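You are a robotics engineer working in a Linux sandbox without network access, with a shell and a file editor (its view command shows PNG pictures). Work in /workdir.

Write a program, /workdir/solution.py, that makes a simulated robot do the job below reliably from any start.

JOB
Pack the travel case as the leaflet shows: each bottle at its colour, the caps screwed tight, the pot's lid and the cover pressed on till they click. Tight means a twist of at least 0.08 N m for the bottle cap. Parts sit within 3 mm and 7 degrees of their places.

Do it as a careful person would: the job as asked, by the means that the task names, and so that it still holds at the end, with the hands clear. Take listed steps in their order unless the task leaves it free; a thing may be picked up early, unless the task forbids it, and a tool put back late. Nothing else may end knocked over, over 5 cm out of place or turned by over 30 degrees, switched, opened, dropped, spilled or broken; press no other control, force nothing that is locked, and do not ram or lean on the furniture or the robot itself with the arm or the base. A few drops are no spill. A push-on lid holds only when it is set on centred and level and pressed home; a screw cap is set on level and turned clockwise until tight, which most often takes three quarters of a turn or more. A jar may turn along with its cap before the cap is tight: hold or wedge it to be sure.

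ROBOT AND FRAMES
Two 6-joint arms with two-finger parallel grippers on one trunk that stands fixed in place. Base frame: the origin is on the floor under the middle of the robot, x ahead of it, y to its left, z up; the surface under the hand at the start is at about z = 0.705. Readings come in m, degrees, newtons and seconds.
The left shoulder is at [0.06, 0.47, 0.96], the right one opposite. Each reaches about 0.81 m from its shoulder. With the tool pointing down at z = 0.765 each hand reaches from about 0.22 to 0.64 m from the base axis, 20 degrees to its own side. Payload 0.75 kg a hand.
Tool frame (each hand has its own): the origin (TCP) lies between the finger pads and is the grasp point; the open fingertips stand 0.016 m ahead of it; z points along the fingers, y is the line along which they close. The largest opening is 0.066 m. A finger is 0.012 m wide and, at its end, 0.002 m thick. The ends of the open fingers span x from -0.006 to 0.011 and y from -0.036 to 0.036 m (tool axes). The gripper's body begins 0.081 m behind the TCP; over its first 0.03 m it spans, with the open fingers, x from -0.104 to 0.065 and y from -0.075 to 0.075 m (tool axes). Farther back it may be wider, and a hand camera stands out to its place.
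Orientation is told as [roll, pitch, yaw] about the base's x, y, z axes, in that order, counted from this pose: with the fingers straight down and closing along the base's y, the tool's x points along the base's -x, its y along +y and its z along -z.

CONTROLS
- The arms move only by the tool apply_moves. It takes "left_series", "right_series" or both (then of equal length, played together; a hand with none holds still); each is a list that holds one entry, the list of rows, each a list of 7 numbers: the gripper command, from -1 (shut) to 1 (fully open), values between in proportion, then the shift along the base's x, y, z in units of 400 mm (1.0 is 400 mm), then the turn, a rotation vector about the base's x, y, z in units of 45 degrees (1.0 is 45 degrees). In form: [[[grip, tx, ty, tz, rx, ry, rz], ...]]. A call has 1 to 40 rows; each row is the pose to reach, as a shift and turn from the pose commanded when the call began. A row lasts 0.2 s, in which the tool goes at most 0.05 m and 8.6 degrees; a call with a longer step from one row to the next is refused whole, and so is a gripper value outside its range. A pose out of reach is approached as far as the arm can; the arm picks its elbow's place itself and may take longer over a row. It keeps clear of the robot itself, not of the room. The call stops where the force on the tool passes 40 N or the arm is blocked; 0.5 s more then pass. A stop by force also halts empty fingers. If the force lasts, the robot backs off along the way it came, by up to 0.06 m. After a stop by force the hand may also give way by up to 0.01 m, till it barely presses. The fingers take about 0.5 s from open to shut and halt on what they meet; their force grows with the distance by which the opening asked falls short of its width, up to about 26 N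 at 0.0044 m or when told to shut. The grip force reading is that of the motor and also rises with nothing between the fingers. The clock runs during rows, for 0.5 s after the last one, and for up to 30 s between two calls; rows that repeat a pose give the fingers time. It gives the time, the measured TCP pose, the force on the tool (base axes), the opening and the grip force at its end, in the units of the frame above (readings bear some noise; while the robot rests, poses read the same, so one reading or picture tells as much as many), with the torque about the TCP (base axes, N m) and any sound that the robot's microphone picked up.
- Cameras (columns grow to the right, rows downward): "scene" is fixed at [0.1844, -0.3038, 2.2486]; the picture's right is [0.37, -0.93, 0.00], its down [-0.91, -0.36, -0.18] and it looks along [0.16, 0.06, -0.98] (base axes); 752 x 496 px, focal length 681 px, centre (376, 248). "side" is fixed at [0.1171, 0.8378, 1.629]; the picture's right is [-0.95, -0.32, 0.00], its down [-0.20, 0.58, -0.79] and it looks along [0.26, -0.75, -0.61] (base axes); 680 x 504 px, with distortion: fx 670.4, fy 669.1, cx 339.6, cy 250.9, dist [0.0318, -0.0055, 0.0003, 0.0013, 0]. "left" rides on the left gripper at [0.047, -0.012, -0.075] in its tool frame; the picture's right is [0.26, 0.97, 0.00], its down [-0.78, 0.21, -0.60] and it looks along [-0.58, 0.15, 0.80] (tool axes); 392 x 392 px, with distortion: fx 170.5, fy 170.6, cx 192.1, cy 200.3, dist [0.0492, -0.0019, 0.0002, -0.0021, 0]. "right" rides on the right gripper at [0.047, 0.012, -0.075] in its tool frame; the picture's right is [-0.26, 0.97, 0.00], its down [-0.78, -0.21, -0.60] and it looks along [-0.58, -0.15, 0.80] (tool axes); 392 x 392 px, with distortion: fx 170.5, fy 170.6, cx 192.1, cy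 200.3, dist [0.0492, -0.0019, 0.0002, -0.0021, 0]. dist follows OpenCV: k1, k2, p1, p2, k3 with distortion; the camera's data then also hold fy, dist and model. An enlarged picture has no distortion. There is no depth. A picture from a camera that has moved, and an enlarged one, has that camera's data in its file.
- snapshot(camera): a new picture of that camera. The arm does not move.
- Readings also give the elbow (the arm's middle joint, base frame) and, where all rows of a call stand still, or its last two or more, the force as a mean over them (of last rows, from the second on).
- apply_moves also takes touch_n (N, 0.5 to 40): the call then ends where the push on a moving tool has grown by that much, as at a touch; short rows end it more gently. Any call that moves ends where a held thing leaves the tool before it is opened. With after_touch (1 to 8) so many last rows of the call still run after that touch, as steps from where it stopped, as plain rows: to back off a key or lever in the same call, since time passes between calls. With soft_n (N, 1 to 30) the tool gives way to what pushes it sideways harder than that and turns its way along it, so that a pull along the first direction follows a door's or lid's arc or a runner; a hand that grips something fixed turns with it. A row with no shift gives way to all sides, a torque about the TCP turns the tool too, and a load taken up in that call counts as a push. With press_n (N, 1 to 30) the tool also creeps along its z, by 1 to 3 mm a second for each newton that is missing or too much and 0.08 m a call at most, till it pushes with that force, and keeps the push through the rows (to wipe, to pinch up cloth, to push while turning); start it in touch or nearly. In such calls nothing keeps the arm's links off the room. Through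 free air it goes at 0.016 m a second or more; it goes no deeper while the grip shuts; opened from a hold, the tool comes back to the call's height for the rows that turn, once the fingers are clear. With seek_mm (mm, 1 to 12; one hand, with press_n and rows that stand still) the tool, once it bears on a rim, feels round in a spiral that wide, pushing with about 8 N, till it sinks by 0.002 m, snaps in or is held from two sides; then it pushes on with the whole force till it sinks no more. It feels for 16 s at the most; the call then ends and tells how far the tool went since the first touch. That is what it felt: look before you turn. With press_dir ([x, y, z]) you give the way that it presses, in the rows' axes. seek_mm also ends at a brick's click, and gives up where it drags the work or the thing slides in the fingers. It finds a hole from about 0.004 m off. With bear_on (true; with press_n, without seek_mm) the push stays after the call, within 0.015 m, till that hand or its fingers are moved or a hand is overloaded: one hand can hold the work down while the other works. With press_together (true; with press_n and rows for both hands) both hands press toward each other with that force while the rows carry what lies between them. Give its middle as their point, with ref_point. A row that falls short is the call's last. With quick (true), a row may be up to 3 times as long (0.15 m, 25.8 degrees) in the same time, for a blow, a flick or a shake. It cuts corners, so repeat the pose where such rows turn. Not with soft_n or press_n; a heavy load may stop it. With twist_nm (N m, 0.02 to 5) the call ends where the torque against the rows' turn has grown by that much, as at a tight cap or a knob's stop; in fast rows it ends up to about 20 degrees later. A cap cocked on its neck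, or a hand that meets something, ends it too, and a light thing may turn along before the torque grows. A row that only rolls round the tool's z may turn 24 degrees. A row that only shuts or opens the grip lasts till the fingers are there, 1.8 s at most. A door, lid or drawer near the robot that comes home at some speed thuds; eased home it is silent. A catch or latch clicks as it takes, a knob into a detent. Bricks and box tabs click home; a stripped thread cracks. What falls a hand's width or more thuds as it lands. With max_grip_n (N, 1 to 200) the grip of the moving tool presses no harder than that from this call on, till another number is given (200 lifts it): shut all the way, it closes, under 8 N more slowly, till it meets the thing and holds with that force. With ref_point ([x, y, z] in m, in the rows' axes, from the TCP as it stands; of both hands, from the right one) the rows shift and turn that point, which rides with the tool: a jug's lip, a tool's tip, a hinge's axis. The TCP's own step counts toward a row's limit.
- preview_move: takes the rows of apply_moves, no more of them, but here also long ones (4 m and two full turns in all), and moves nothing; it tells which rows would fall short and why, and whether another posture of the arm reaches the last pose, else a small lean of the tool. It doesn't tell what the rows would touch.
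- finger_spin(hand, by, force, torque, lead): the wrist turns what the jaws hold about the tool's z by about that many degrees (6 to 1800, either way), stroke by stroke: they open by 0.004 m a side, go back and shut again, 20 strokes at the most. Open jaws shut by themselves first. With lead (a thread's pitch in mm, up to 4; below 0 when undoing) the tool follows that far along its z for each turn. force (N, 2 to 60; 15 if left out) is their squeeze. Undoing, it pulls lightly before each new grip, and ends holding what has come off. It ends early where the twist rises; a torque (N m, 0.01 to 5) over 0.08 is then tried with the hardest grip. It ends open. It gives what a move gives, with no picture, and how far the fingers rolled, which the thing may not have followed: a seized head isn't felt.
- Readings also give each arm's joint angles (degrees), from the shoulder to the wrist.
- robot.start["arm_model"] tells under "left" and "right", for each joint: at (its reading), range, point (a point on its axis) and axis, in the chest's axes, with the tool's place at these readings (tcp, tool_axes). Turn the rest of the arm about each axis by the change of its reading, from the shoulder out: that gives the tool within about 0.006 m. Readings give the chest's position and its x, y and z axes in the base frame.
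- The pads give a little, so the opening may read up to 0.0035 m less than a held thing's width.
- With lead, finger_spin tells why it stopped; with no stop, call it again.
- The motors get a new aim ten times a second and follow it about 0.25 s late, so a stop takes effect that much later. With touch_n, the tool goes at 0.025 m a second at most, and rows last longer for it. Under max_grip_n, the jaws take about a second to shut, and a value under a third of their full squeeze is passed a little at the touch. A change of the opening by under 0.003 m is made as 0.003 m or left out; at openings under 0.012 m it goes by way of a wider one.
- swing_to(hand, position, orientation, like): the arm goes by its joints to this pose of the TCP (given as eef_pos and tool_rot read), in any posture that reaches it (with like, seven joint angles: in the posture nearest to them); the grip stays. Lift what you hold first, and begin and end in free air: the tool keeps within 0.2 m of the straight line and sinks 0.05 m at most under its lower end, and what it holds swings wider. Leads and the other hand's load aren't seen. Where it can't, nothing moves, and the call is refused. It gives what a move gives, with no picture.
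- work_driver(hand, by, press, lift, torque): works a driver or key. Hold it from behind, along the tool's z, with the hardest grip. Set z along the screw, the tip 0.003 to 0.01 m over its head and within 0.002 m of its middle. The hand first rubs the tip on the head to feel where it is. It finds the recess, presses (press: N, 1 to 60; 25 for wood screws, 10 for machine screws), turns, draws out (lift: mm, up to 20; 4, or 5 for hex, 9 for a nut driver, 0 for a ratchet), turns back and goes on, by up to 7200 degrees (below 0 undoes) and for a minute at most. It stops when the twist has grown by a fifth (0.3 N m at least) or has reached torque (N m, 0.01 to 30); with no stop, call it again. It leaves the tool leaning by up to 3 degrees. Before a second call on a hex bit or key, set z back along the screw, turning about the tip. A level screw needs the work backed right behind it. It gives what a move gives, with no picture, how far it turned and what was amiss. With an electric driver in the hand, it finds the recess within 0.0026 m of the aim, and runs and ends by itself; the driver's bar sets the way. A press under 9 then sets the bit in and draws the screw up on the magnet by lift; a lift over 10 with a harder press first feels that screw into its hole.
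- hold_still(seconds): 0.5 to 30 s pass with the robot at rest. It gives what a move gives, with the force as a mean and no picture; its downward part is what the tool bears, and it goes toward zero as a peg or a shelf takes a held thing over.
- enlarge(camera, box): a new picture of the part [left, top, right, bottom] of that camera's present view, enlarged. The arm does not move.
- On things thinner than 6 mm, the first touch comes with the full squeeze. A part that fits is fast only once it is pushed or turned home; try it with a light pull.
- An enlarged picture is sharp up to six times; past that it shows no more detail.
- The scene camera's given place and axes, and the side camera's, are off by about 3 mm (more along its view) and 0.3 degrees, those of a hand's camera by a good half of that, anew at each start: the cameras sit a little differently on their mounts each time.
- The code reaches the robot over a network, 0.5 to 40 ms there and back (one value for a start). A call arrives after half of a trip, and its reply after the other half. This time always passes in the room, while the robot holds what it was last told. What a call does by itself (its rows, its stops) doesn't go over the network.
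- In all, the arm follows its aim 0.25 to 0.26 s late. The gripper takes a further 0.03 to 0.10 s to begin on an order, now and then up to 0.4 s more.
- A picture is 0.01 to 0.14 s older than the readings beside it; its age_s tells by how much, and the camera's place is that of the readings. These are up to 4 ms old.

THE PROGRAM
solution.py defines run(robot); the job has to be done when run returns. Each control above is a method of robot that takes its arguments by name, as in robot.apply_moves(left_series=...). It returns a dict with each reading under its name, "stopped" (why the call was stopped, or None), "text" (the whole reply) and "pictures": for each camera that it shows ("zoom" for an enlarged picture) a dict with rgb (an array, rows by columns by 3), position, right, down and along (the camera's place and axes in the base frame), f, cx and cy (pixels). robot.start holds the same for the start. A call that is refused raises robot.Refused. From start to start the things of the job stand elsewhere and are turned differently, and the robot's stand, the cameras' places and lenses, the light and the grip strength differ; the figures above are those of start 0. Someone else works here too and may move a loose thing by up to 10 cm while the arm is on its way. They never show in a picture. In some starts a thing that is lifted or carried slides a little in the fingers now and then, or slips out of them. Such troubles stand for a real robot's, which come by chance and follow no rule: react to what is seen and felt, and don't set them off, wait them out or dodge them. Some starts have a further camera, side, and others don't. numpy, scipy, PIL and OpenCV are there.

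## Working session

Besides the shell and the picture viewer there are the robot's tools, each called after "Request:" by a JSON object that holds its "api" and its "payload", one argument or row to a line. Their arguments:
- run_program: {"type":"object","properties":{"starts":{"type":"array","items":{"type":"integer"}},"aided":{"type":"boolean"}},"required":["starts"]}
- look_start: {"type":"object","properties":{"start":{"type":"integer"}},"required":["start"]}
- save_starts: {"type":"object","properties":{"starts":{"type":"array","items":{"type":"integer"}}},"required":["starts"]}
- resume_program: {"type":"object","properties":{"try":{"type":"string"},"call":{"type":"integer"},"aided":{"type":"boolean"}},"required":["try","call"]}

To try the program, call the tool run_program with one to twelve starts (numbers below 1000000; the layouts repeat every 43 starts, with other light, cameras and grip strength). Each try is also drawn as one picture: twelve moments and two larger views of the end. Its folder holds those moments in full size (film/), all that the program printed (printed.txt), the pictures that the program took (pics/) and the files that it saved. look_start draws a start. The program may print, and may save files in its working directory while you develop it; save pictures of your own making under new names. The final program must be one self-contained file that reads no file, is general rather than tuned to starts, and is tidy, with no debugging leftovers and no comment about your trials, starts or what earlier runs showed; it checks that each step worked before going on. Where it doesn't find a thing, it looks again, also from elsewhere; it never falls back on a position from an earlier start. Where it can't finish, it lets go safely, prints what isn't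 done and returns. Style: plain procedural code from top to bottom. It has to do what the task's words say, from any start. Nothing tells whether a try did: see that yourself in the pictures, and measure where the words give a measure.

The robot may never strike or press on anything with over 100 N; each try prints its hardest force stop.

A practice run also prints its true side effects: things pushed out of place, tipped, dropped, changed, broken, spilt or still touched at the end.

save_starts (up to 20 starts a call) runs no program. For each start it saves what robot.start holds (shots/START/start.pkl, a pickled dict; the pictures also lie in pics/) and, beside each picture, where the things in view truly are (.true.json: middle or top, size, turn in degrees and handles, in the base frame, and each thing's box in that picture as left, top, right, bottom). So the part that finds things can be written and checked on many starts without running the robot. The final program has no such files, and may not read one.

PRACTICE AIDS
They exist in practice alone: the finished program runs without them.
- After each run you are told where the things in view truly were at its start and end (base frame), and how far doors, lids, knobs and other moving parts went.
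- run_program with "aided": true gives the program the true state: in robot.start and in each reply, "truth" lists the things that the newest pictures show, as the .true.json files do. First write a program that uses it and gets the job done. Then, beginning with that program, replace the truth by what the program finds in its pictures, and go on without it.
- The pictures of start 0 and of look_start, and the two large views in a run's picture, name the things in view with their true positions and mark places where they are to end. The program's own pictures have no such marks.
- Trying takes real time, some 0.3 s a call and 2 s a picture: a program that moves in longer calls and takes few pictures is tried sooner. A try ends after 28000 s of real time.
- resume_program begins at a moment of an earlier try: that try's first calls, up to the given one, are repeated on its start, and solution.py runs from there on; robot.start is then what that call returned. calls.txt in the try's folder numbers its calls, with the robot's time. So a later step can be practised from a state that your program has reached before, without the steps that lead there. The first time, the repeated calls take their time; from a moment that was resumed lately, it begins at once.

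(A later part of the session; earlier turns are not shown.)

```bash
cd /workdir && cat src/g_find.py
```

```text
# ---------------------------------------------------------------- finding things

LEVEL, ON_SIDE, ON_FACE, OVERTURNED = np.eye(3), about(0, np.pi / 2), about(1, np.pi / 2), about(1, np.pi)
ROUND = ("bottle", "cap", "pot", "lid")
ASKEW = about(1, 0.4)
RESTS = {"bottle": [LEVEL, ON_FACE], "cap": [LEVEL, ASKEW, ON_FACE], "pot": [LEVEL, ON_FACE, OVERTURNED],
         "lid": [LEVEL, ON_FACE], "soap": [LEVEL, ON_SIDE, ON_FACE], "cover": [LEVEL, ON_SIDE]}
TABLE = np.array([0.47, 0, TABLE_Z]), np.array([0.3, 0.55])    # middle and half size of the searched area


def grid(half, gap):
    x, y = (np.arange(-(size // gap), size // gap + 0.5) * gap for size in np.broadcast_to(half, 2))
    return np.stack(np.meshgrid(x, y, 0), -1).reshape(-1, 3)


def over_board(points, margin=0.0):
    board = world.things.get("board")
    return board is None or (abs((points - board.p) @ board.R)[..., :2] < np.array([0.26, 0.16]) - margin).all(-1)


def mark(thing):
    """The point by which a thing is searched: its middle, or the cover's handle."""
    return placed(thing, np.array([0, 0, 0.089])) if thing.kind == "cover" else middle(thing)


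def grounded(thing):
    """The thing raised or lowered so that it lies on the board or the table."""
    if thing.kind == "board":
        return moved(thing, np.r_[thing.p[:2], BOARD_Z], thing.R)
    points = placed(thing, np.vstack([part.corners for part in thing.pieces]))
    floor = BOARD_Z if over_board(middle(thing)) else TABLE_Z
    return moved(thing, thing.p + (floor - points[:, 2].min()) * UP, thing.R)


def stood(thing, R, place):
    thing = moved(thing, np.zeros(3), R)
    return grounded(moved(thing, place - mark(thing), R))


def scan(view, thing, shifts, gap):
    """How well the thing's outline suits the view at each shift, give or take the gap."""
    total, count = np.zeros(len(shifts)), 0
    gap = gap * view.f / norm(thing.p - view.p)
    for corners, colour in [hull for part in [thing, *contents(thing)] for hull in outlines(part)]:
        points, normals = contour(view, corners)
        points, normals = points[::len(points) // 32 + 1], normals[::len(points) // 32 + 1]
        pixels = project(view, points)
        depth = np.minimum(gap, 0.8 * ((pixels - pixels.mean(0)) * normals).sum(1))[:, None]
        pixels = project(view, points + shifts[:, None])
        inner, outer = sample(view.image, pixels - depth * normals), sample(view.image, pixels + gap * normals)
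        contrast = norm(inner - outer) / (norm(inner + outer) / 2 + 20)
        weight = np.ptp(corners, axis=0).max() ** 0.5
        total += weight * (contrast / (contrast + 0.1) * edge_likeness(inner, outer, colour)).mean(1)
        count += weight
    return total / count


def promise(view, thing, scale):
    """A chart of the view that is over 0.25 where the thing's mark may lie. Scale: pixels to the metre."""
    def blurred(chart, metres):
        return cv2.GaussianBlur(chart, (0, 0), metres * scale)

    logs = np.log(view.image + 8)
    if thing.colour in HUES:
        return blurred(likeness(view.image, thing.colour), 0.012 if thing.kind == "case" else 0.003)
    if thing.kind == "cover":
        return 6 * (blurred(logs[..., 2] - logs[..., 0], 0.003) - blurred(logs[..., 2] - logs[..., 0], 0.012))
    if thing.kind == "board":
        return np.ones_like(logs[..., 0])
    detail = abs(blurred(logs[..., 1], 0.001) - blurred(logs[..., 1], 0.003))
    return 25 * blurred(np.minimum(detail, 0.04), 0.008) * likeness(blurred(view.image, 0.003), "white")


def guesses(view, thing, others, area):
    """Resting poses of the thing that suit the view, with their scores, and the spacing of those tried."""
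    size = np.ptp(corners_of(moved(thing, thing.p, LEVEL)), axis=0).max()
    gap = max(0.0035, size / 42)
    chart = promise(view, thing, view.f / norm(area[0] - view.p))
    blockers = [t for t in [*others, *view.fingers] if t.kind in ("deck", "leaflet", "finger")]
    found = []
    for cell in area[0] + grid(area[1] + 13 * gap, 27 * gap):
        for rest in RESTS.get(thing.kind, [LEVEL]):
            shifts = grid(13.5 * gap, gap)
            marks = mark(stood(thing, rest, cell)) + shifts
            keep = in_sight(view, marks, blockers) & (sample(chart, project(view, marks)) > 0.25)
            keep &= (abs(marks - area[0])[:, :2] < area[1]).all(1)
            for other in others if thing.kind != "board" else ():
                keep[keep] = distance(other, marks[keep]) > 0.002
            shifts = shifts[keep]
            upright = thing.kind in ROUND and abs(rest[2, 2]) > 0.99
            halves = (0,) if upright or thing.kind in ("board", "soap") else (0, np.pi)
            for half in halves if len(shifts) else ():
                yaws = [0] if upright else half + np.linspace(0, np.pi, int(size / gap), endpoint=False)
                scores = np.array([scan(view, stood(thing, about(2, yaw) @ rest, cell), shifts, gap) for yaw in yaws])
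                i, j = np.unravel_index(scores.argmax(), scores.shape)
                found.append((scores[i, j], stood(thing, about(2, yaws[i]) @ rest, cell + shifts[j])))
    return sorted(found, key=lambda pair: -pair[0]), gap


def askew(thing):
    return abs(thing.R[2]).max() < 0.998 and not (thing.kind in ROUND and abs(thing.R[2, 2]) < 0.06)


def fit_resting(view, thing, doubt, others):
    """Fits a thing that lies flat; lets it lean or lie higher only if that fits clearly better."""
    size = np.ptp(corners_of(thing), axis=0).max()
    yaw = 0.01 if thing.kind in ROUND and abs(thing.R[2, 2]) > 0.999 else np.degrees(2 * doubt / size)
    height = 0.015 if thing.kind == "board" else 0.0008
    spread = spread_of([doubt, doubt, height], [0.01, 0.01, yaw])
    flat, share = refit(view, thing, spread, doubt, others)
    for shift in sorted(grid([0.016, 0.011], 0.005), key=norm) if thing.kind == "case" else ():
        if share < 0.8:
            other, better = refit(view, moved(thing, placed(thing, shift), thing.R), spread, doubt, others)
            if better > share + 0.03:
                flat, share = other, better
    if askew(thing) or share < 0.8 and not thing.packed and thing.kind not in ("board", "case"):
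        free, better = refit(view, flat, spread_of(0.003, np.degrees(0.005 / size)), 0.003, others)
        if askew(thing) or better > share + 0.15:
            return free, better - 0.1
    return flat, share


def search(camera, view, thing, others, area):
    """Searches a view for a thing and checks the best guesses in enlarged pictures. Gives it or None."""
    found, gap = guesses(view, thing, others, area)
    if camera == "scene":
        refuted = [middle(wrong) for wrong in world.refuted if wrong.kind == thing.kind]
        found = [pair for pair in found if all(norm(middle(pair[1]) - place) > 0.015 for place in refuted)]
    best, best_score, best_share = None, 0, 0.5
    for score, guess in found[:8]:
        if score < max(0.12, 0.7 * best_score):
            break
        close = close_up(camera, corners_of(guess, 3 * gap))
        if close:
            guess, share = fit_resting(close, guess, 1.5 * gap, others)
            share -= 0.08 * (guess.R[2, 2] < 0.7 and thing.kind != "cover")
            log('   guess', thing.kind, '%.2f %.2f' % (score, share), middle(guess) * 1e3, guess.R[2, 2].round(2))  #D
            if share > best_share:
                best, best_score, best_share = guess, score, share
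                best.share = share
    return best


def find_leaflet(view):
    """Finds the leaflet on its stand beside the board, by its print. The start picture shows what an arm hides."""
    place = world.things["board"].p * [1, 1, 0] + [0, -0.5, TABLE_Z]
    scale = view.f / norm(place - view.p)
    view.image = np.maximum(view.image, world.cameras["scene"].image)
    light = np.log(view.image.sum(2) + 24)
    paper = cv2.morphologyEx(light, cv2.MORPH_CLOSE, np.ones((int(0.02 * scale) | 1,) * 2))
    ink = ramp(paper - light, 0.1, 0.4) * ramp(paper - np.percentile(paper, 90), -0.6, -0.3)
    ink = np.minimum(cv2.GaussianBlur(ink.astype(np.float32), (0, 0), 0.006 * scale), 0.15)
    spots = grid(1.25, 0.1)
    sign = 1.0 * (abs(spots).max(1) < 0.95) - (abs(spots).max(1) > 1.05)
    spots = SHEET.mean(0) + spots[:, :2] @ (SHEET[[2, 1]] - SHEET[0]) / 2
    places, turns = place + grid(0.15, 0.008), [about(2, yaw) for yaw in np.radians(np.arange(-135, -75, 3))]
    scores = np.array([sample(ink, project(view, spots @ R.T + places[:, None])) @ sign for R in turns])
    i, j = np.unravel_index(scores.argmax(), scores.shape)
    leaflet = new_thing("leaflet", "white", places[j], turns[i])
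    if scores.max() > 10:
        world.things["leaflet"] = refit(view, leaflet, spread_of([0.01, 0.01, 0.0003], [0.01, 0.01, 3]), 0.012, [])[0]


def overview(area):
    return close_up("scene", area[0] + plate(*np.outer(area[1] + 0.05, [-1, 1]).ravel(), 0.03))


def round_board():
    return world.things["board"].p + [0, 0.06, 0], np.array([0.21, 0.37])


def map_table():
    """Finds the board and the leaflet. The board's known size tells the scene camera's true height."""
    view, fixed = overview(TABLE), others_than()
    case = search("scene", view, new_thing(*KIT["case"], TABLE[0], LEVEL), fixed, TABLE)
    for area in ([(case.p, 0.12)] if case else []) + [TABLE]:
        board = search("scene", view, new_thing("board", "dark", TABLE[0], LEVEL), fixed, area)
        if board:
            world.scene_shift = (BOARD_Z - board.p[2]) * UP
            world.things["board"] = grounded(board)
            return find_leaflet(snapshot("scene"))
    raise Trouble("the board was not found")


def search_scene(names):
    """Searches the scene camera's view for these things: round the board, then on the whole table."""
    for area in (round_board(), TABLE):
        view = overview(area) if names else None
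        for name in list(names):
            thing = new_thing(*KIT[name], area[0], LEVEL)
            thing = search("scene", view, thing, others_than(thing, world.things.get(name)), area)
            if thing:
                enter(name, thing)
                names = [other for other in names if other != name]


def search_by_hand(names):
    """Takes the hands' cameras over the table till these things are found."""
    for x, y in ((-0.12, -0.15), (0.08, -0.15), (-0.12, 0.08), (0.08, 0.1), (-0.12, 0.3), (0.08, 0.33), (0, -0.33)):
        place = world.things["board"].p + [x, y, 0]
        arm, area = world.arms["left" if place[1] > 0 else "right"], (place, 0.14)
        names = [name for name in names if name not in world.things]
        park(world.arms["right" if place[1] > 0 else "left"])
        if names and look_down(arm, place, 0, 0, 1.0):
            view = close_up(arm.name, place + plate(-0.17, 0.17, -0.17, 0.17, 0.02))
            for name in names:
                thing = new_thing(*KIT[name], place, LEVEL)
                thing = search(arm.name, view, thing, others_than(thing), area)
                if thing and thing.share > 0.6:
                    enter(name, thing)
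    park(arm)


def survey():
    """Brings the map up to date: things may have been moved, or have slipped."""
    for arm in world.arms.values():
        park(arm)
    view, lost = overview(round_board()), [name for name in KIT if name not in world.things]
    for name, thing in list(world.things.items()):
        if name in KIT and not thing.packed:
            found, share = fit_resting(view, thing, 0.006, others_than(thing))
            if share < 0.55:
                lost.append(name)
            elif norm(middle(found) - middle(thing)) > 0.003 and not askew(found):
                enter(name, found)
            log('   survey', name, '%.2f' % share, (middle(found) - middle(thing)) * 1e3) if share < .6 or norm(middle(found) - middle(thing)) > 0.003 else 0  #D
    log('SURVEY', lost); dump('survey', view, [t for n, t in world.things.items() if n in KIT])  #D
    search_scene(lost)
```

```bash
cd /workdir && cat src/h_plan.py
```

```text
# ---------------------------------------------------------------- planning
# A thing goes to its goal in one move, or by way of rests on the board where it changes hands or grip.

def both_ways(*angles):
    return sorted({sign * angle for angle in angles for sign in (1, -1)})


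# Point on the thing, turn of the jaws from the thing's y, width there, and the tool's leans from the thing's top.
ANY_LEAN = both_ways(0, 15, 22, 30, 37, 45, 52, 60, 75, 90, 105, 120, 135)
GRIPS = {
    "bottle": [((0, 0, 0.047), 0, 0.032, ANY_LEAN)],
    "cap": [((0, 0, 0.0125), 0, 0.025, [0]), ((0, 0, 0.010), 0, 0.025, [lean for lean in ANY_LEAN if lean])],
    "pot": [((0, 0, 0.022), 0, 0.038, ANY_LEAN)],
    "lid": [((0, 0, 0.0085), 0, 0.038, ANY_LEAN)],
    "soap": [((0, 0, 0.043), 0, 0.036, ANY_LEAN), ((0, 0, 0.043), 90, 0.022, ANY_LEAN)],
    "case": [((x, 0, 0.026), 0, 0.0485, both_ways(0, 15, 30, 40)) for x in (0, -0.03, 0.03)],
    # The cover: by the handle's sides, by the handle's ends, or by the rim of an end wall.
    "cover": [((0, 0, 0.0905), 0, 0.014, both_ways(0, 15, 30, 40)),
              ((0, 0, 0.0912), 90, 0.05, both_ways(30, 37, 45, 52, 60, 65, 70, 75, 80))]
    + [((x, y, 0.007), 90 * side, 0.002, [lean * side - 2.5]) for x in (-0.103, 0.103) for side in (1, -1)
       for y, lean in ((-0.013, 125), (-0.012, 130), (-0.007, 135), (-0.002, 140), (0, 145), (0.005, 150))],
}
LIFT, BACK_OFF, SCREW_REACH, THIN = 0.025, 0.05, 0.565, 0.005
HAND_CORNERS = np.vstack([part.corners for part in PALM])


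def grips(kind):
    """The grips on a kind of thing; each has as many tool poses (in the thing's frame) as the thing has like sides."""
    copies = np.array([about(2, angle) for angle in np.radians(np.arange(0, 360, 15 if kind in ROUND else 180))])
    found = []
    for point, yaw, width, leans in GRIPS[kind]:
        for lean in leans:
            R = about(2, np.radians(yaw)) @ about(1, np.radians(lean)) @ DOWN
            p = point - R @ (PINCH + [0 if kind == "cap" else 0.002, 0, 0])
            packs = lean == 0 if kind == "cap" else abs(lean) <= 45 and (yaw == 0 or kind != "cover")
            cost = (lean if lean > 0 else -2 * lean) / 40 if packs else np.inf
            extra = {"case": 20 * abs(point[0]), "cover": 3 if width < THIN else 3 * ramp(abs(lean), 60, 90)}.get(kind, 0)
            for R, p in [(R, p)] + [(R * [-1, -1, 1], p + 0.004 * R[:, 0])] * (kind == "case"):
                sides = copies[:1] if kind == "case" else copies
                found.append(Record(p=sides @ p, R=sides @ R, width=width, packing=cost,
                                    cost=2 + extra))
    return found


def strain(arm, p, R, lift):
    """How ill it suits the arm to come to these tool poses and to lift them; inf where it can't."""
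    q = np.degrees(solve(arm, p, R))
    cost = (3 * ramp(q[..., 2], 55, 28) ** 2 + ramp(q[..., 4], 35, 12) + ramp(abs(q[..., 3]), 60, 170)
            + 2 * ramp(abs(q[..., 5]), 140, 170) + ramp(-R[..., 2, 2], 1, 0.5))
    for shift in (lift * UP, -BACK_OFF * R[..., 2]):
        other = np.degrees(solve(arm, p + shift, R))
        cost += ramp(other[..., 2], 40, 26) + 5 * ramp(abs(other - q).max(-1), 30, 90)
    cost[p[..., 2] + (R[..., 2, :] @ HAND_CORNERS.T).min(-1) < BOARD_Z + 0.006] = np.inf
    spare = np.minimum(q - np.degrees(LOW), np.degrees(HIGH) - q).min(-1)
    return np.where((spare > 2.5) & (cost < 9), cost + 3 * ramp(spare, 7, 2.5), np.inf)


def jaw_room(arm, p, R, lift, opening, others):
    """The room round the hand at a grip, backed off from it and lifted."""
    poses = [joints(arm, p + shift, R) for shift in (0, -BACK_OFF * R[:, 2], -BACK_OFF / 2 * R[:, 2], lift * UP)]
    if any(q is None for q in poses):
        return -1
    return min(clearance(hand_points(arm, q, opening), others) for q in poses)


def free_rests(thing, turns, gap, room):
    """The poses in which the thing can lie on the board with this much room round it."""
    board, others = world.things["board"], [t for t in others_than(thing) if t.kind != "board"]
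    places, rests = placed(board, grid([0.26, 0.16], gap)), []
    for R in turns:
        first = grounded(moved(thing, board.p - R @ middle(moved(thing, np.zeros(3), LEVEL)), R))
        corners = corners_of(first)
        edges = np.linspace(corners[:, None], corners[None], int(np.ptp(corners, axis=0).max() / 0.012) + 2)
        edges = np.unique((edges.reshape(-1, 3) / 0.008).round(), axis=0) * 0.008
        shifts = places - board.p
        shifts = shifts[over_board(corners + shifts[:, None], 0.004).all(1)]
        for other in others:
            near = distance(other, middle(first) + shifts) < norm(np.ptp(corners, axis=0)) / 2 + room
            near[near] = distance(other, edges + shifts[near][:, None]).min(1) < room
            shifts = shifts[~near]
        rests += [moved(first, first.p + shift, R) for shift in shifts]
    return rests


def relays(thing):
    turns = [LEVEL]
    if thing.kind not in ROUND or thing.R[2, 2] < -0.5:
        rests = RESTS[thing.kind] if thing.kind not in ROUND else [ON_FACE]
        turns += [about(2, yaw) @ rest for rest in rests for yaw in np.radians(np.arange(0, 360, 20))]
    return free_rests(thing, turns, 0.03 if len(turns) == 1 or thing.kind == "cover" else 0.06, 0.02)


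def swung(thing, grip, angle):
    """The thing turned flat about the point where this grip pinches it."""
    return shifted(thing, np.r_[0, 0, 0, angle * UP], placed(thing, grip[0] + grip[1] @ PINCH))


def plan(thing, goals, costs, packing, swing=0.0):
    """The first move of the best way to one of the goals, or None.

    With a swing, the jaws come aslant to a thin wall and turn the thing by that angle as they shut.
    """
    poses = [thing, *goals, *(relays(thing) if packing else [])]
    ends, others = 1 + np.arange(len(goals)), others_than(thing)
    ways = [(arm, grip) for arm in world.arms.values() for grip in grips(thing.kind)]
    lifts = np.full(len(poses), LIFT)
    if packing:
        lifts[ends] = HOVER[thing.kind] - SEAT[thing.kind]
    places, axes = np.array([pose.p for pose in poses])[:, None], np.array([pose.R for pose in poses])[:, None]
    table = np.zeros((len(poses), len(ways), len(ways[0][1].p)))
    for k, (arm, grip) in enumerate(ways):
        p, R = places + (axes @ grip.p[..., None])[..., 0], axes @ grip.R
        p[0], R[0] = p[0] + (R[0] - about(2, swing) @ R[0]) @ PINCH, about(2, swing) @ R[0]
        table[:, k] = strain(arm, p, R, lifts[:, None, None]) + grip.cost
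        if swing and grip.width > THIN:
            table[0, k] = np.inf
        if packing:
            table[ends, k] += grip.packing
        if packing and thing.kind == "cap":
            roll = np.nan_to_num(np.degrees(solve(arm, p[ends], R[ends]))[..., 5])
            table[ends, k] += np.where(roll < -45, ramp(roll, -150, -45), np.inf)
    table[ends] += np.reshape(costs, (-1, 1, 1))
    table[0] += np.random.default_rng(world.setbacks).random(table.shape[1:]) * min(2 * world.setbacks, 4)
    checked, best = np.zeros(table.shape, bool), table.min(2)

    def check(i, k, copy):
        arm, grip = ways[k]
        pose = poses[i] if i else swung(thing, (grip.p[copy], grip.R[copy]), swing)
        p, R = placed(pose, grip.p[copy]), pose.R @ grip.R[copy]
        room = jaw_room(arm, p, R, lifts[i], grip.width + 0.008, others + contents(pose))
        if swing and not i:
            room = min(room, clearance(placed(pose, SKINS[pose.kind]), others, floor=False))
        table[i, k, copy] += 3 * ramp(room, 0.012, 0.001) if room > 0.001 else np.inf
        checked[i, k, copy], best[i, k] = True, table[i, k].min()

    for turns in range(1, 3000):
        if turns % 150 == 0:
            table[~checked] += 0.5    # a long search settles for what it has checked
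            best[:] = table.min(2)
        reached, steps = np.r_[0, np.full(len(poses) - 1, np.inf)], []
        for _ in range(4 if packing else 1):
            holding = reached[:, None] + best
            holding[ends] = np.inf
            resting = holding.min(0) + best
            reached = resting.min(1)
            steps.append((reached, resting.argmin(1), holding.argmin(0)))
        totals = np.array([step[0][ends] for step in steps])
        if packing and thing.kind == "cap" and askew(thing):
            totals[0] = np.inf
        if not np.isfinite(totals.min()):
            return None
        count, i = np.unravel_index(totals.argmin(), totals.shape)
        i, route = ends[i], []
        for _, way, source in steps[count::-1]:
            route, i = [(source[way[i]], way[i]), (i, way[i])] + route, source[way[i]]
        route = [(i, k, table[i, k].argmin()) for i, k in route]
        unchecked = [entry for entry in route if not checked[entry]]
        if not unchecked:
            (_, k, take), (i, _, put) = route[:2]
            arm, grip = ways[k]
            log('PLAN', thing.kind, '%.1f' % totals.min(), [(ways[k][0].name[0], int(k) % (len(ways) // 2), *(middle(poses[i])[:2] * 100).round().astype(int).tolist()) for i, k, _ in route[1::2]], checked.sum(), swing)  #D
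            return Record(arm=arm, width=grip.width, take=(grip.p[take], grip.R[take]), swing=swing, goal=poses[i],
                          put=poses[i].R @ grip.R[put], last=packing and i in ends)
        for entry in unchecked:
            check(*entry)
    return None


def neck_reach(case):
    """How far the worst placed bottle's neck is from the nearer shoulder."""
    necks = placed(case, np.outer([PLACES[colour] for colour in ("pink", "yellow", "green")], [1, 0, 0]))
    return np.min([norm((necks - arm.shoulder)[:, :2]) for arm in world.arms.values()], axis=0).max()


def plan_shift(thing, cost_of):
    """The move of a thing to the free place on the board that costs least."""
    turns = [about(2, np.radians(yaw)) @ thing.R for yaw in both_ways(0, 12, 24, 45, 70, 90)]
    if thing.kind in ROUND and thing.R[2, 2] > 0.7:
        turns = [LEVEL]
    goals = free_rests(thing, turns, 0.008, 0.016)
    costs = np.array([cost_of(goal) + 3 * norm(turn_between(thing.R, goal.R)) for goal in goals])
    order = [i for i in costs.argsort()[:400] if np.isfinite(costs[i])]
    return plan(thing, [goals[i] for i in order], costs[order], False) if order else None


def plan_case():
    """The least move of the case that brings the bottles' necks under an upright hand."""
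    def cost_of(goal):
        reach = neck_reach(goal)
        return 60 * norm(goal.p - case.p) + 1.5 * ramp(reach, SCREW_REACH - 0.025, SCREW_REACH) if reach < SCREW_REACH else np.inf

    case = world.things["case"]
    return plan_shift(case, cost_of)


def plan_clearing(name):
    """Finds a thing that keeps the hand from this one, and a move that gets it out of the way."""
    thing, goal, everything = world.things[name], seat(name), world.things
    loose = [other for other in KIT if other != name and other in everything and not everything[other].packed]
    for other in sorted(loose, key=lambda other: distance(everything[other], middle(thing)))[:3]:
        world.things = {key: t for key, t in everything.items() if key != other and not (other == "case" and t.packed)}
        move = plan(thing, [goal], [0], True)
        world.things = everything
        if not move:
            continue
        q = joints(move.arm, placed(thing, move.take[0]), thing.R @ move.take[1])
        hand = hand_points(move.arm, q, FULL_OPEN)
        shadow = hand[hand[:, 2] < BOARD_Z + 0.15][::4] * [1, 1, 0] + (BOARD_Z + 0.005) * UP

        def cost_of(rest):
            room = distance(rest, shadow).min()
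            if room < 0.02 or other == "case" and name != "cover" and neck_reach(rest) > SCREW_REACH:
                return np.inf
            return 20 * norm(rest.p - everything[other].p) + 5 * ramp(room, 0.07, 0.02)

        move = plan_shift(everything[other], cost_of)
        if move:
            return other, move
    return name, None
```

```bash
cd /workdir && cat src/i_handle.py
```

```text
# ---------------------------------------------------------------- handling

# Sideways offsets, in m, at which a thing is offered to its place in turn.
OFFERS = [np.zeros((1, 3)), [np.zeros(3), *ring(0.0013, 0, 4)], ring(0.0026, 0, 7)]
THREAD = 0.006    # how far a cap goes down as it is screwed on
TIGHT = 0.11      # N m: the twist to be felt at a tight cap


def blockers(arm, thing):
    return others_than(thing, arm.held) + ([held_pose(arm)] if arm.held else [])


def look_at(arm, name, doubt):
    """Fits a mapped thing to what the hand's camera shows. Gives it and the share of its outline that fits."""
    thing = world.things[name]
    view = close_up(arm.name, corners_of(thing, 0.006 + 1.5 * doubt))
    if view is None:
        return thing, 0
    found, share = fit_resting(view, thing, doubt, blockers(arm, thing))
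    log('look', name, (middle(found) - middle(thing)) * 1e3, np.degrees(turn_between(thing.R, found.R)), '%.2f' % share); dump(name, view, [found], blockers(arm, thing))  #D
    return found, share


def confirm(arm, name):
    """Makes sure with the hand's camera that a thing lies as it is mapped, and refines that."""
    mapped = world.things[name]
    found, share = look_at(arm, name, 0.005)
    if share < (0.6 if name in ("case", "cover") else 0.75):
        view = close_up(arm.name, corners_of(mapped, 0.06))
        other = view and search(arm.name, view, mapped, blockers(arm, mapped), (middle(mapped), 0.035))
        if other and other.share > share + 0.05:
            found, share = other, other.share
        log('searched', name, other and (other.share, (middle(other) - middle(mapped)) * 1e3))  #D
    if share < 0.45:
        world.refuted.append(world.things.pop(name))
        raise Trouble(f"the {name} is not where it was")
    enter(name, found)
    turned = norm(found.R[:, 2] - mapped.R[:, 2] if found.kind in ROUND else turn_between(mapped.R, found.R))
    if norm(middle(found) - middle(mapped)) > 0.012 or turned > 0.2:
        raise Trouble(f"the {name} lies otherwise than planned")


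def check_grip(arm):
    if abs(arm.width - arm.gripped) > 0.003:
        raise Trouble(f"the {arm.held.kind} is not in the fingers as it should be")


def check_hold(arm):
    """Sees with the hand's camera how the thing sits in the fingers: it may have slid."""
    check_grip(arm)
    thing, (p, R) = held_pose(arm), tool(arm)
    view, pinch = close_up(arm.name, corners_of(thing, 0.008)), p + R @ PINCH
    others = [world.things["case"]] if thing.kind != "case" and "case" in world.things else []
    seen, share = refit(view, thing, spread_of([0.001, 0.0002, 0.001], [2, 1.5, 1], R), 0.003, others, pinch)
    log('held', thing.kind, (seen.p + seen.R @ thing.R.T @ (pinch - thing.p) - pinch) @ R * 1e3, np.degrees(turn_between(thing.R, seen.R) @ R), '%.2f' % share)  #D
    if share < 0.75:
        loose, down = spread_of([0.004, 0.0002, 0.004], [2, 8, 1], R), R[2, 1] * R[:, 1] - UP
        trials = [shifted(thing, np.r_[slide * down, pitch * R[:, 1]], pinch)
                  for slide in (-0.005, 0, 0.005, 0.011) for pitch in (0, -0.2, 0.2)]
        other, better = max((refit(view, trial, loose, 0.004, others, pinch) for trial in trials), key=lambda fit: fit[1])
        if better > share + 0.15:
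            seen, share = other, better
            log('SLID', (seen.p + seen.R @ thing.R.T @ (pinch - thing.p) - pinch) @ R * 1e3, np.degrees(turn_between(thing.R, seen.R) @ R), '%.2f' % share)  #D
    dump('held', view, [seen], others)  #D
    if share > 0.5:
        arm.hold = (seen.p - p) @ R, R.T @ seen.R


def shut_on(arm, thing, move):
    """Shuts the fingers on a thing: they set it straight and in the middle between them."""
    (p, R), planned = tool(arm), move.take[1].T
    pitch = np.arctan2(*(R.T @ thing.R[:, 2])[::2]) - np.arctan2(*planned[::2, 2])
    arm.hold = (thing.p - p) @ R * [1, 0, 1] - planned @ move.take[0] * [0, 1, 0], about(1, pitch) @ planned
    set_opening(arm, 0)
    state(arm, 'shut')  #D
    arm.held, arm.gripped = thing, move.width - 0.0015
    check_grip(arm)


def take(name, move):
    """Grips a thing as planned and lifts it."""
    arm = move.arm

    def grip_pose():
        thing = swung(world.things[name], move.take, move.swing)
        return placed(thing, move.take[0]), thing.R @ move.take[1]

    p, R = grip_pose()
    openings = [min(move.width + extra, FULL_OPEN) for extra in (0.018, 0.013, 0.008)]
    others = others_than(world.things[name])
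    set_opening(arm, next((w for w in openings if jaw_room(arm, p, R, LIFT, w, others) > 0.003), openings[-1]))
    travel(arm, joints(arm, p - BACK_OFF * R[:, 2], R))
    confirm(arm, name)
    p, R = grip_pose()
    glide(arm, p - 0.022 * R[:, 2], R)
    settle(arm, 0.001, 0.002, tries=3)
    glide(arm, p, R, 0.008)
    if norm(miss(arm)[:3]) > 0.007:
        raise Trouble(f"the fingers met something on their way to the {name}")
    settle(arm, tries=6)
    state(arm, 'at')  #D
    enter(name, swung(world.things[name], move.take, move.swing))
    shut_on(arm, world.things[name], move)
    rise(arm, LIFT)
    state(arm, 'lifted')  #D
    check_hold(arm)


def aim(arm, goal, R, height=0.0):
    """The tool pose, turned about as R, that holds the thing at this height over its goal."""
    axes = R @ arm.hold[1]
    if goal.kind in ROUND:
        R = turn(np.cross(axes[:, 2], goal.R[:, 2])) @ R
    else:
        side = np.sign(axes[:, 0] @ goal.R[:, 0])
        R = goal.R * [side, side, 1] @ arm.hold[1].T
    return goal.p + height * UP - R @ arm.hold[0], R


def carry(arm, p, R):
    travel(arm, joints(arm, p, R))
    check_hold(arm)


def lower(arm, p, R, step, tries=2):
    """Lowers the tool to a pose in steps, keeping it in line, till it bears on something. Gives the height left."""
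    height = tool(arm, arm.goal)[0][2] - p[2]
    for height in np.linspace(height, 0, max(int(height / step), 0) + 2)[1:]:
        glide(arm, p + height * UP, R, 0.004)
        state(arm, 'low%.0f' % (height * 1e3))  #D
        if miss(arm)[2] < -0.0045:
            break
        settle(arm, height=0.01, tries=tries)
    return tool(arm)[0][2] - p[2]


def ease(arm):
    """Takes the load off a tool that bears on something."""
    p, R = tool(arm, arm.goal)
    arm.push = np.zeros(6)
    glide(arm, np.r_[p[:2], tool(arm)[0][2]], R, 0.004)


def let_go(arm):
    ease(arm)
    arm.held = None
    set_opening(arm, arm.width + 0.009)
    state(arm, 'open')  #D
    back_off(arm)


def back_off(arm):
    p, R = tool(arm, arm.goal)
    glide(arm, p - BACK_OFF * R[:, 2], R)


def set_down(name, move):
    """Sets the held thing down on the board."""
    arm = move.arm
    carry(arm, *aim(arm, move.goal, move.put, LIFT))
    glide(arm, *aim(arm, move.goal, move.put, 0.01))
    settle(arm, 0.002, 0.002, tries=3)
    left = lower(arm, *aim(arm, move.goal, move.put, -0.008), 0.005, 0)
    check_grip(arm)
    if left > 0.02:
        raise Trouble(f"something is under the {name}")
    enter(name, grounded(moved(move.goal, held_pose(arm).p, move.goal.R)))
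    let_go(arm)


def sight_seat(name, move):
    """Carries the thing to where the hand's camera sees past it, and finds its place exactly."""
    arm, kind = move.arm, KIT[name][0]
    p, R = aim(arm, seat(name), move.put, HOVER[kind] - SEAT[kind])
    stands = [p]
    if kind == "cover":
        stands = sorted((p + shift * arm.side * R[:, 1] for shift in (0.095, -0.145)),
                        key=lambda p: strain(arm, p[None], R[None], 0)[0] + 9 * (room_at(arm, solve(arm, p, R)) < 0.02))
    for p in stands:
        carry(arm, p, R)
        case, share = look_at(arm, "case", 0.005)
        if share > 0.45:
            break
    else:
        raise Trouble("the case is not where it was")
    enter("case", case)
    goal, host = seat(name), {"cap": name.replace("cap", "bottle"), "lid": "pot"}.get(kind)
    if host:
        found, share = look_at(arm, host, 0.002)
        if share > 0.5:
            goal.p[:2] = found.p[:2]
    return goal


def insert(name, move):
    """Lowers the held thing into its place, offering it anew a little aside as long as it bears on the rim."""
    arm, kind = move.arm, KIT[name][0]
    mouth, hover = MOUTH[kind] - SEAT[kind], HOVER[kind] - SEAT[kind]
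    landing = THREAD if kind == "cap" else 0
    for offsets in OFFERS:
        goal = sight_seat(name, move)
        glide(arm, *aim(arm, goal, move.put, hover))
        for offset in offsets:
            offer = moved(goal, goal.p + goal.R @ offset, goal.R)
            glide(arm, *aim(arm, offer, move.put, mouth + 0.005))
            settle(arm, 0.0005, tilt=0.006 if kind == "cover" else 0.012)
            state(arm, 'offer')  #D
            lower(arm, *aim(arm, offer, move.put, max(mouth - 0.008, landing)), 0.003)
            if miss(arm)[2] > -0.0045:
                lower(arm, *aim(arm, offer, move.put, landing - 0.006), 0.006, 1)
            check_hold(arm)
            height = held_pose(arm).p[2] - goal.p[2]
            log('HEIGHT', name, offset * 1e3, '%.1f' % (height * 1e3), (held_pose(arm).p - goal.p)[:2] @ goal.R[:2, :2] * 1e3)  #D
            if height < (mouth + landing) / 2:
                return goal
        glide(arm, *aim(arm, offer, move.put, hover))
    raise Trouble(f"the {name} does not go into its place")


def press_home(arm):
    """Presses the held lid or cover harder and harder till it clicks."""
    for force in range(4, 33, 4):
        if "snap" not in world.heard:
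            set_push(arm, -force * UP, 0.4)
            state(arm, 'push%d' % force)  #D
    if "snap" not in world.heard:
        raise Trouble(f"the {arm.held.kind} did not click")


def roll_to(arm, degrees, **options):
    """Turns the last joint alone. False if the robot stopped it."""
    return follow(arm, [np.r_[arm.goal[:5], np.radians(degrees)]], **options)


def regrip(move):
    """Opens the fingers round the cap, turns them back and takes it anew, upright and in the middle."""
    arm = move.arm
    ease(arm)
    cap = held_pose(arm)
    arm.held = None
    set_opening(arm, 0.031)
    roll_to(arm, -150)
    R = tool(arm, arm.goal)[1]
    glide(arm, cap.p + move.take[0][2] * UP, turn(np.cross(R[:, 2], -UP)) @ R, 0.004)
    settle(arm, height=0.001, tries=6)
    state(arm, 'back')  #D
    shut_on(arm, moved(cap, cap.p, LEVEL), move)
    check_hold(arm)


def screw(name, move, goal):
    """Runs the cap down under a light push, then tightens it under one that keeps the bottle from turning."""
    arm, force = move.arm, 5
    for stroke in range(7):
        if stroke or abs(arm.hold[0][0]) > 0.002 or abs(arm.hold[1][0, 2]) > 0.05:
            regrip(move)
        ease(arm)
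        rise(arm, -0.002, 0.004)
        set_push(arm, -force * UP, 0.6)
        state(arm, 'push')  #D
        tight = not roll_to(arm, 145, twist_nm=TIGHT)
        state(arm, 't%d/%.2f' % (np.degrees(arm.q[5]), np.degrees(arm.goal[5] - arm.q[5])))  #D
        check_hold(arm)
        down = held_pose(arm).p[2] - goal.p[2] < 0.0025
        log('STROKE', stroke, force, 'h%.1f' % ((held_pose(arm).p[2] - goal.p[2]) * 1e3), tight)  #D
        if down and tight:
            return
        if down and force == 19:
            world.doubts.append(f"the {name} is screwed down, but its twist was not felt")
            return
        if stroke and (down or stroke > 2):
            force = min(max(force + 3, 13), 19)
    raise Trouble(f"the {name} does not screw down")


def pack(name, move):
    """Puts the held thing into its place and makes it fast."""
    arm, kind = move.arm, KIT[name][0]
    world.heard = ""
    goal = insert(name, move)
    save_state('inserted ' + name)  #D
    if kind == "cap":
        screw(name, move, goal)
    elif kind in ("lid", "cover"):
        press_home(arm)
    let_go(arm)
    enter(name, packed(name))
    look_at(arm, name, 0.003)


def put_back(name, arm):
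    """After a setback: sets a thing that is still held down where it came from, and frees the hand."""
    if arm.held and arm.width > arm.gripped / 2:
        thing, arm.gripped = arm.held, arm.width
        ease(arm)
        if distance(world.things["case"], held_pose(arm).p) < 0.08 and name != "case":
            rise(arm, max(0, BOARD_Z + HOVER[thing.kind] - held_pose(arm).p[2]))
        set_down(name, Record(arm=arm, goal=thing, put=thing.R @ arm.hold[1].T))
    elif arm.held:
        world.things.pop(name)
        let_go(arm)
    elif tool(arm)[0][2] < BOARD_Z + 0.11:
        ease(arm)
        back_off(arm)
```

```bash
cd /workdir && cat src/w_main.py src/x_dev.py src/x_exp.py; cat ed.py lg.sh ov.py mock.py tang.py tru.py
```

```text
# ---------------------------------------------------------------- the job

STEPS = [["pink bottle", "yellow bottle", "green bottle"], ["pink cap", "yellow cap", "green cap"],
         ["pot"], ["lid"], ["soap"], ["cover"]]


def wake(robot):
    world.robot, world.things = robot, {"deck": new_thing("deck", None, [0, 0, 0.835], LEVEL)}
    world.arms = {name: Record(name=name, side=side, shoulder=np.array([0.06, 0.47 * side, 0.96]),
                               signs=np.array([-side, 1, 1, -side, 1, -side]), error=np.zeros(9),
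                               spread=ERROR_SPREAD, opening=FULL_OPEN, held=None)
                  for name, side in (("left", 1), ("right", -1))}
    take_reading(robot.start)
    world.scene_shift, world.refuted, world.doubts, world.setbacks = np.zeros(3), [], [], 0
    world.cameras = {name: view_from(picture) for name, picture in robot.start["pictures"].items()}
    for arm in world.arms.values():
        (p, R), view = tool(arm), world.cameras[arm.name]
        arm.mount = (view.p - p) @ R, R.T @ view.R
        lose_track(arm)


def to_do(names):
    return [name for name in names if name not in world.things or not world.things[name].packed]


def choose_move(names):
    """The next move towards packing one of these things: the name of what to move, and how."""
    if "case" not in world.things:
        raise Trouble("the case was not found")
    if to_do(STEPS[1]) and neck_reach(world.things["case"]) > SCREW_REACH + 0.008:
        move = plan_case()
        if move:
            return "case", move
    names = [name for name in names if name in world.things]
    for name in names:
        for swing in np.radians([0, 15, -15, 30, -30] if name == "cover" else [0]):
            move = plan(world.things[name], [seat(name)], [0], True, swing)
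            if move:
                return name, move
    for name in names:
        other, move = plan_clearing(name)
        if move:
            return other, move
    for name in names:
        world.refuted.append(world.things.pop(name))
    raise Trouble("no way was found to the next thing")


def free_hands(name):
    """Leaves both hands empty: a held thing goes back to its place or, failing that, straight down."""
    for arm in world.arms.values():
        try:
            put_back(name, arm)
        except (Trouble, world.robot.Refused) as trouble:
            log('  put back:', trouble)  #D
            if arm.held:
                p, R = tool(arm, arm.goal)
                lower(arm, p + (TABLE_Z - 0.01 - corners_of(held_pose(arm))[:, 2].min()) * UP, R, 0.006, 0)
                world.things.pop(name, None)
                let_go(arm)


def work(names):
    """Makes moves till all these things are packed. False if that takes too many."""
    names, name, world.setbacks = list(names), None, 0
    for _ in range(8 + 4 * len(names)):
        try:
            survey()
            search_by_hand(list(KIT))
            save_state('round')  #D
            name, move = choose_move(to_do(names))
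            log('MOVE', name, move.arm.name, move.last, move.width, 't%.0f' % world.reading['time_s'])  #D
            take(name, move)
            (pack if move.last else set_down)(name, move)
        except (Trouble, world.robot.Refused) as trouble:
            print("Setback:", trouble)
            log('TROUBLE', trouble)  #D
            world.setbacks += 1
            names.sort(key=lambda other: other == name)
            free_hands(name)
        if not to_do(names):
            return True
    return False


def run(robot):
    wake(robot)
    try:
        for arm in world.arms.values():
            park(arm)
        map_table()
        search_scene(list(KIT))
        for arm in world.arms.values():
            calibrate(arm)
            log(arm.name, np.degrees(arm.error[:6]), arm.error[6:] * 1000, arm.mount[0] * 1e3)  #D
            park(arm)
        for names in STEPS:
            if not work(names):
                break
        for arm in world.arms.values():
            park(arm)
    except (Trouble, robot.Refused) as trouble:
        print("Stopped:", trouble)
    left = to_do(sum(STEPS, []))
    print("Not done: " + ", ".join(left) if left else "The case is packed.")
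    for doubt in world.doubts:
        print("Unsure:", doubt)

import pickle
np.set_printoptions(precision=1,suppress=True,linewidth=190)
LOG=open('log.txt','w')
def log(*a): print(*a,file=LOG,flush=True)
def dump(name,view,things,others=()):
    dump.n=getattr(dump,'n',0)+1; name=name.replace(' ','_')
    pickle.dump((Record(**{**vars(view),'image':view.image.astype(np.uint8)}),things,others),open('v%03d_%s.pkl'%(dump.n,name),'wb'))
    import json; json.dump(getattr(dump,'truth',None),open('t%03d.json'%dump.n,'w'),default=lambda o:np.array(o).tolist())
    k=2 if view.image.shape[1]<400 else 1
    im=cv2.resize((255*(view.image/255)**0.6).astype(np.uint8),None,fx=k,fy=k,interpolation=cv2.INTER_CUBIC)
    for t in things:
        for corners,col in outlines(t,view.f/norm(t.p-view.p)>3200):
            P,N=contour(view,corners); ok=in_sight(view,P,[b for b in [*things,*others,*view.fingers] if b is not t and b.kind not in('board','case')])
            if t.kind in ('bottle','pot'): ok&=~hides(t,view.p,2*P-view.p,-0.0003)
            if ok.any():
                for u,o in zip(project(view,P[ok]),find_edges(view,P[ok],N[ok],col,3)): cv2.circle(im,tuple(((u+.5)*k-.5).round().astype(int)),k,(0,255,0) if abs(o)<1.2 else (255,0,0),-1)
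    cv2.putText(im,'%d %s'%(dump.n,name),(5,30),0,1.1,(255,255,0),2); cv2.imwrite('d%03d_%s.jpg'%(dump.n,name),im[...,::-1]); LOG.write('   [%d]\n'%dump.n)
def state(arm,tag):
    r=world.reading; p,R=tool(arm); h=arm.name
    print(arm.side,*arm.command,*arm.q,*r[h+'_wrist_force'],*r[h+'_moment'],file=open('k.txt','a'))
    extra={k:str(v)[:90] for k,v in r.items() if k in('heard','stopped') and v}
    log(' %-9s'%tag,'t%.0f'%r['time_s'],'z%.1f'%((p[2]-BOARD_Z)*1000),miss(arm)[:3]*1000,np.degrees(miss(arm)[3:]),'Fz%.0f'%r[h+'_wrist_force'][2],'Mz%.2f'%r[h+'_moment'][2],'w%.1f'%(arm.width*1000),extra or '')
class Counted:
    cap=1900
    def __init__(s,robot,n=0): s.r,s.n,s.start,s.Refused=robot,n,robot.start,robot.Refused
    def __getattr__(s,k):
        f=getattr(s.r,k)
        def g(**kw):
            s.n+=1; r=f(**kw)
            if r.get('time_s',0)>s.cap: raise RuntimeError('dev time cap')
            if r.get('truth') and k in('enlarge','snapshot'): dump.truth=r['truth']
            return r
        return g
def save_state(tag=''):
    pickle.dump({k:v for k,v in vars(world).items() if k!='robot'},open('state_%d.pkl'%world.robot.n,'wb')); log('STATE',tag,world.robot.n)
def restore(robot,path):
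    n=int(path.split('_')[-1][:-4]); vars(world).update(pickle.load(open('/workdir/runs/'+path,'rb'))); world.robot=Counted(robot,n); take_reading(robot.start)
    for t in world.things.values(): t.pieces=SHAPES[t.kind]
main=run
def run(robot):
    import traceback
    try: run2(robot)
    except Exception: log(traceback.format_exc()[-900:]); print('CRASH',traceback.format_exc()[-300:])
def run2(robot): main(Counted(robot))
def go_on():
    try:
        for names in STEPS:
            if to_do(names) and not work(names): break
        for arm in world.arms.values(): park(arm)
    except Trouble as t: print('Stopped',t)
    print(to_do(sum(STEPS,[])))
def run2(robot):
    g=2*.0328/.066-1
    def shot(i):
        r=robot.snapshot(camera='left'); cv2.imwrite('s%02d.jpg'%i,r['pictures']['left']['rgb'][...,::-1])
        log(i,[(t['name'][:6],t['centre'],t['tilt']) for t in r['truth'] if 'pink' in t['name'] or 'cap' in t['name'] and t['centre'][2]>.73])
    shot(0)
    for i in range(1,9):
        r=robot.apply_moves(left_series=[[[g,0,0,.008/.4,0,0,0]]]); log(r['left_eef_pos'],r['left_width'],r['left_wrist_force'],r.get('heard')); shot(i)
np.set_printoptions(precision=4)
def sub(f,a,b,n=1):
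    f='/workdir/src/'+f+'.py'; s=open(f).read(); assert a in s,(f,a); open(f,'w').write(s.replace(a,b) if n==0 else s.replace(a,b,n))
def swap(f,first,nxt,new):
    """replaces from `first` up to `nxt` (None: end of file)"""
    f='/workdir/src/'+f+'.py'; s=open(f).read(); a=s.index(first); b=len(s) if nxt is None else s.index(nxt,a+1); open(f,'w').write(s[:a]+new+s[b:])
#!/bin/bash
# lg.sh RUN_startS [pattern]: compact log
P=${2:-"held|look|SLID|search|HEIGHT|MOVE|STROKE|TROUBLE|SURVEY|survey|put back|^left|^right"}
python3 - "$1" "$P" <<'F'
import sys,re
L=open('/workdir/runs/%s/log.txt'%sys.argv[1]).read().split('\n')
for i,l in enumerate(L):
    if re.search(sys.argv[2],l):
        n=next((m.strip() for m in L[i+1:i+3] if re.fullmatch(r'\s+\[\d+\]',m)),'') if re.match('held|look|SLID|SURVEY',l) else ''
        print(re.sub(r' +',' ',l).replace('[ ','[').replace(' ]',']').replace('np.float64','')[:130],n)
F
import sys,glob,cv2,numpy as np
# ov.py RUN:START cols size numbers-or-globs
r,s=sys.argv[1].split(':'); run=f'runs/{int(r):03d}_start{s}'
n=int(sys.argv[2]); size=int(sys.argv[3]); fs=[]
for pat in sys.argv[4:]:
    if ':' in pat: r,s=pat.split(':'); run=f'runs/{int(r):03d}_start{s}'; continue
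    fs+=sorted(glob.glob(f'{run}/d{int(pat):03d}_*' if pat.isdigit() else f'{run}/{pat}'))
ims=[]
for f in fs:
    im=cv2.imread(f); k=size/max(im.shape[:2]); im=cv2.resize(im,None,fx=k,fy=k,interpolation=cv2.INTER_AREA); c=np.zeros((size,size,3),np.uint8); c[:im.shape[0],:im.shape[1]]=im; ims.append(c)
ims+=[ims[0]*0]*(-len(ims)%n)
cv2.imwrite('tmp/a.png',np.vstack([np.hstack(ims[i:i+n]) for i in range(0,len(ims),n)])); print(len(fs))
"""kinematic dry run: ideal arms, no vision"""
from tplan import *
import traceback
def play(arm,commands,pace=0.04,rest=0,**o):
    arm.q=arm.goal.copy(); arm.command=commands[-1]
    if arm.opening>0: arm.width=arm.opening
    elif not arm.held: arm.width=play.w-.0015
    if abs(arm.push).max()>0: world.heard+='snap'
    world.reading[arm.name+'_moment']=[0,0,.2]
    return not o.get("twist_nm")
S.play=play; S.regain_track=lambda arm:None; S.look_at=lambda arm,name,doubt:(world.things[name],1); S.check_hold=lambda arm:None
S.survey=lambda *a:[park(a) for a in world.arms.values()]; S.search_by_hand=lambda n:None
_take=S.take
def take(name,m): play.w=m.width; OUT.append(name[:2]+name.split()[-1][0]*(' ' in name)+':'+m.arm.name[0]+('%.0f'%(m.width*1e3) if name=='cover' else '')); _take(name,m)
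_w=S.winding_way
def ww(*a):
    t=time.time(); w=_w(*a); OUT.append("RRT%.0fs"%(time.time()-t)); return w
S.winding_way=ww
S.take=take; Fake.Refused=KeyboardInterrupt
def pr(*a):
    e=sys.exc_info()[1]; OUT.append('!'+str(e)+' @'+'/'.join(f.name for f in traceback.extract_tb(e.__traceback__)[1:]))
    if sum(o[0]=='!' for o in OUT)>2: raise StopIteration
S.print=pr
if __name__=='__main__':
  for n in map(int,[a for a in sys.argv[1:] if a!='-v']):
    T=load(n); OUT=[]; t0=time.time()
    try:
        for names in STEPS:
            if not work([k for k in names if k in T]): OUT.append('FAIL'); break
    except StopIteration: pass
    print(n,'%.0fs'%(time.time()-t0),' '.join(OUT),flush=True)
import json,sys,re,numpy as np
for run in sys.argv[1:]:
    L=open(f'runs/{run}/log.txt').read().split('\n'); last=None; out=run
    def rel(n,col):
        t=json.load(open(f'runs/{run}/t%03d.json'%n))
        b=[x for x in t if x['name']==col+' travel bottle']
        if not b: return None
        b=b[0]; c=min((x for x in t if x['name']=='bottle cap'),key=lambda x:np.linalg.norm(np.array(x['centre'])-b['centre']-np.array([0,0,.04])))
        return c['yaw']-b['yaw'],b['yaw'],np.array(b['centre'][:2])*1e3
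    for l in L:
        m=re.fullmatch(r'\s+\[(\d+)\]',l)
        if m: last=int(m[1])
        m=re.match(r' push .*Fz(-?\d+) Mz(\S+)',l)
        if m: f0,m0=int(m[1]),float(m[2])
        m=re.match(r' t(-?\d+)/(-?[\d.]+) .*Fz(-?\d+) Mz(\S+)',l)
        if m: q6,lag,f1,m1=int(m[1]),float(m[2]),int(m[3]),float(m[4])
        if l.startswith('HEIGHT') and ' cap' in l: col=l.split()[1]; prev=rel(last,col); tot=0; out+='\n  '+col[:2]
        if l.startswith('STROKE'):
            r=rel(last,col)
            if r and prev:
                d=(prev[0]-r[0]+20)%360-20; tot+=d
                if int(l.split()[1])>=2: out+=' | %sN %.0f b%.0f F%d/%d M%.2f lag%.1f%s'%(l.split()[2],tot,(prev[1]-r[1]+20)%360-20,f0,f1,m1,lag,' T%d'%q6 if 'True' in l else '')
            prev=r
    print(out)
import json,pickle,glob,sys,numpy as np
from dv import *
run=sys.argv[1]; key=sys.argv[2]
for n in map(int,sys.argv[3:]):
    f=glob.glob(f'runs/{run}/v{n:03d}_*')[0]; v,th,_=pickle.load(open(f,'rb')); T=json.load(open(f'runs/{run}/t{n:03d}.json'))
    s=' '.join('%s y%.0f t%s'%(np.array(t['centre'])*1e3,t['yaw'],t['tilt']) for t in T if key in t['name'])
    print(f.split('/')[-1][:-4],s,'| est',*['%s %s %s'%(t.kind,(middle(t)*1e3).round(1),t.R[:,2]) for t in th if t.colour in key or t.kind in key])
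```

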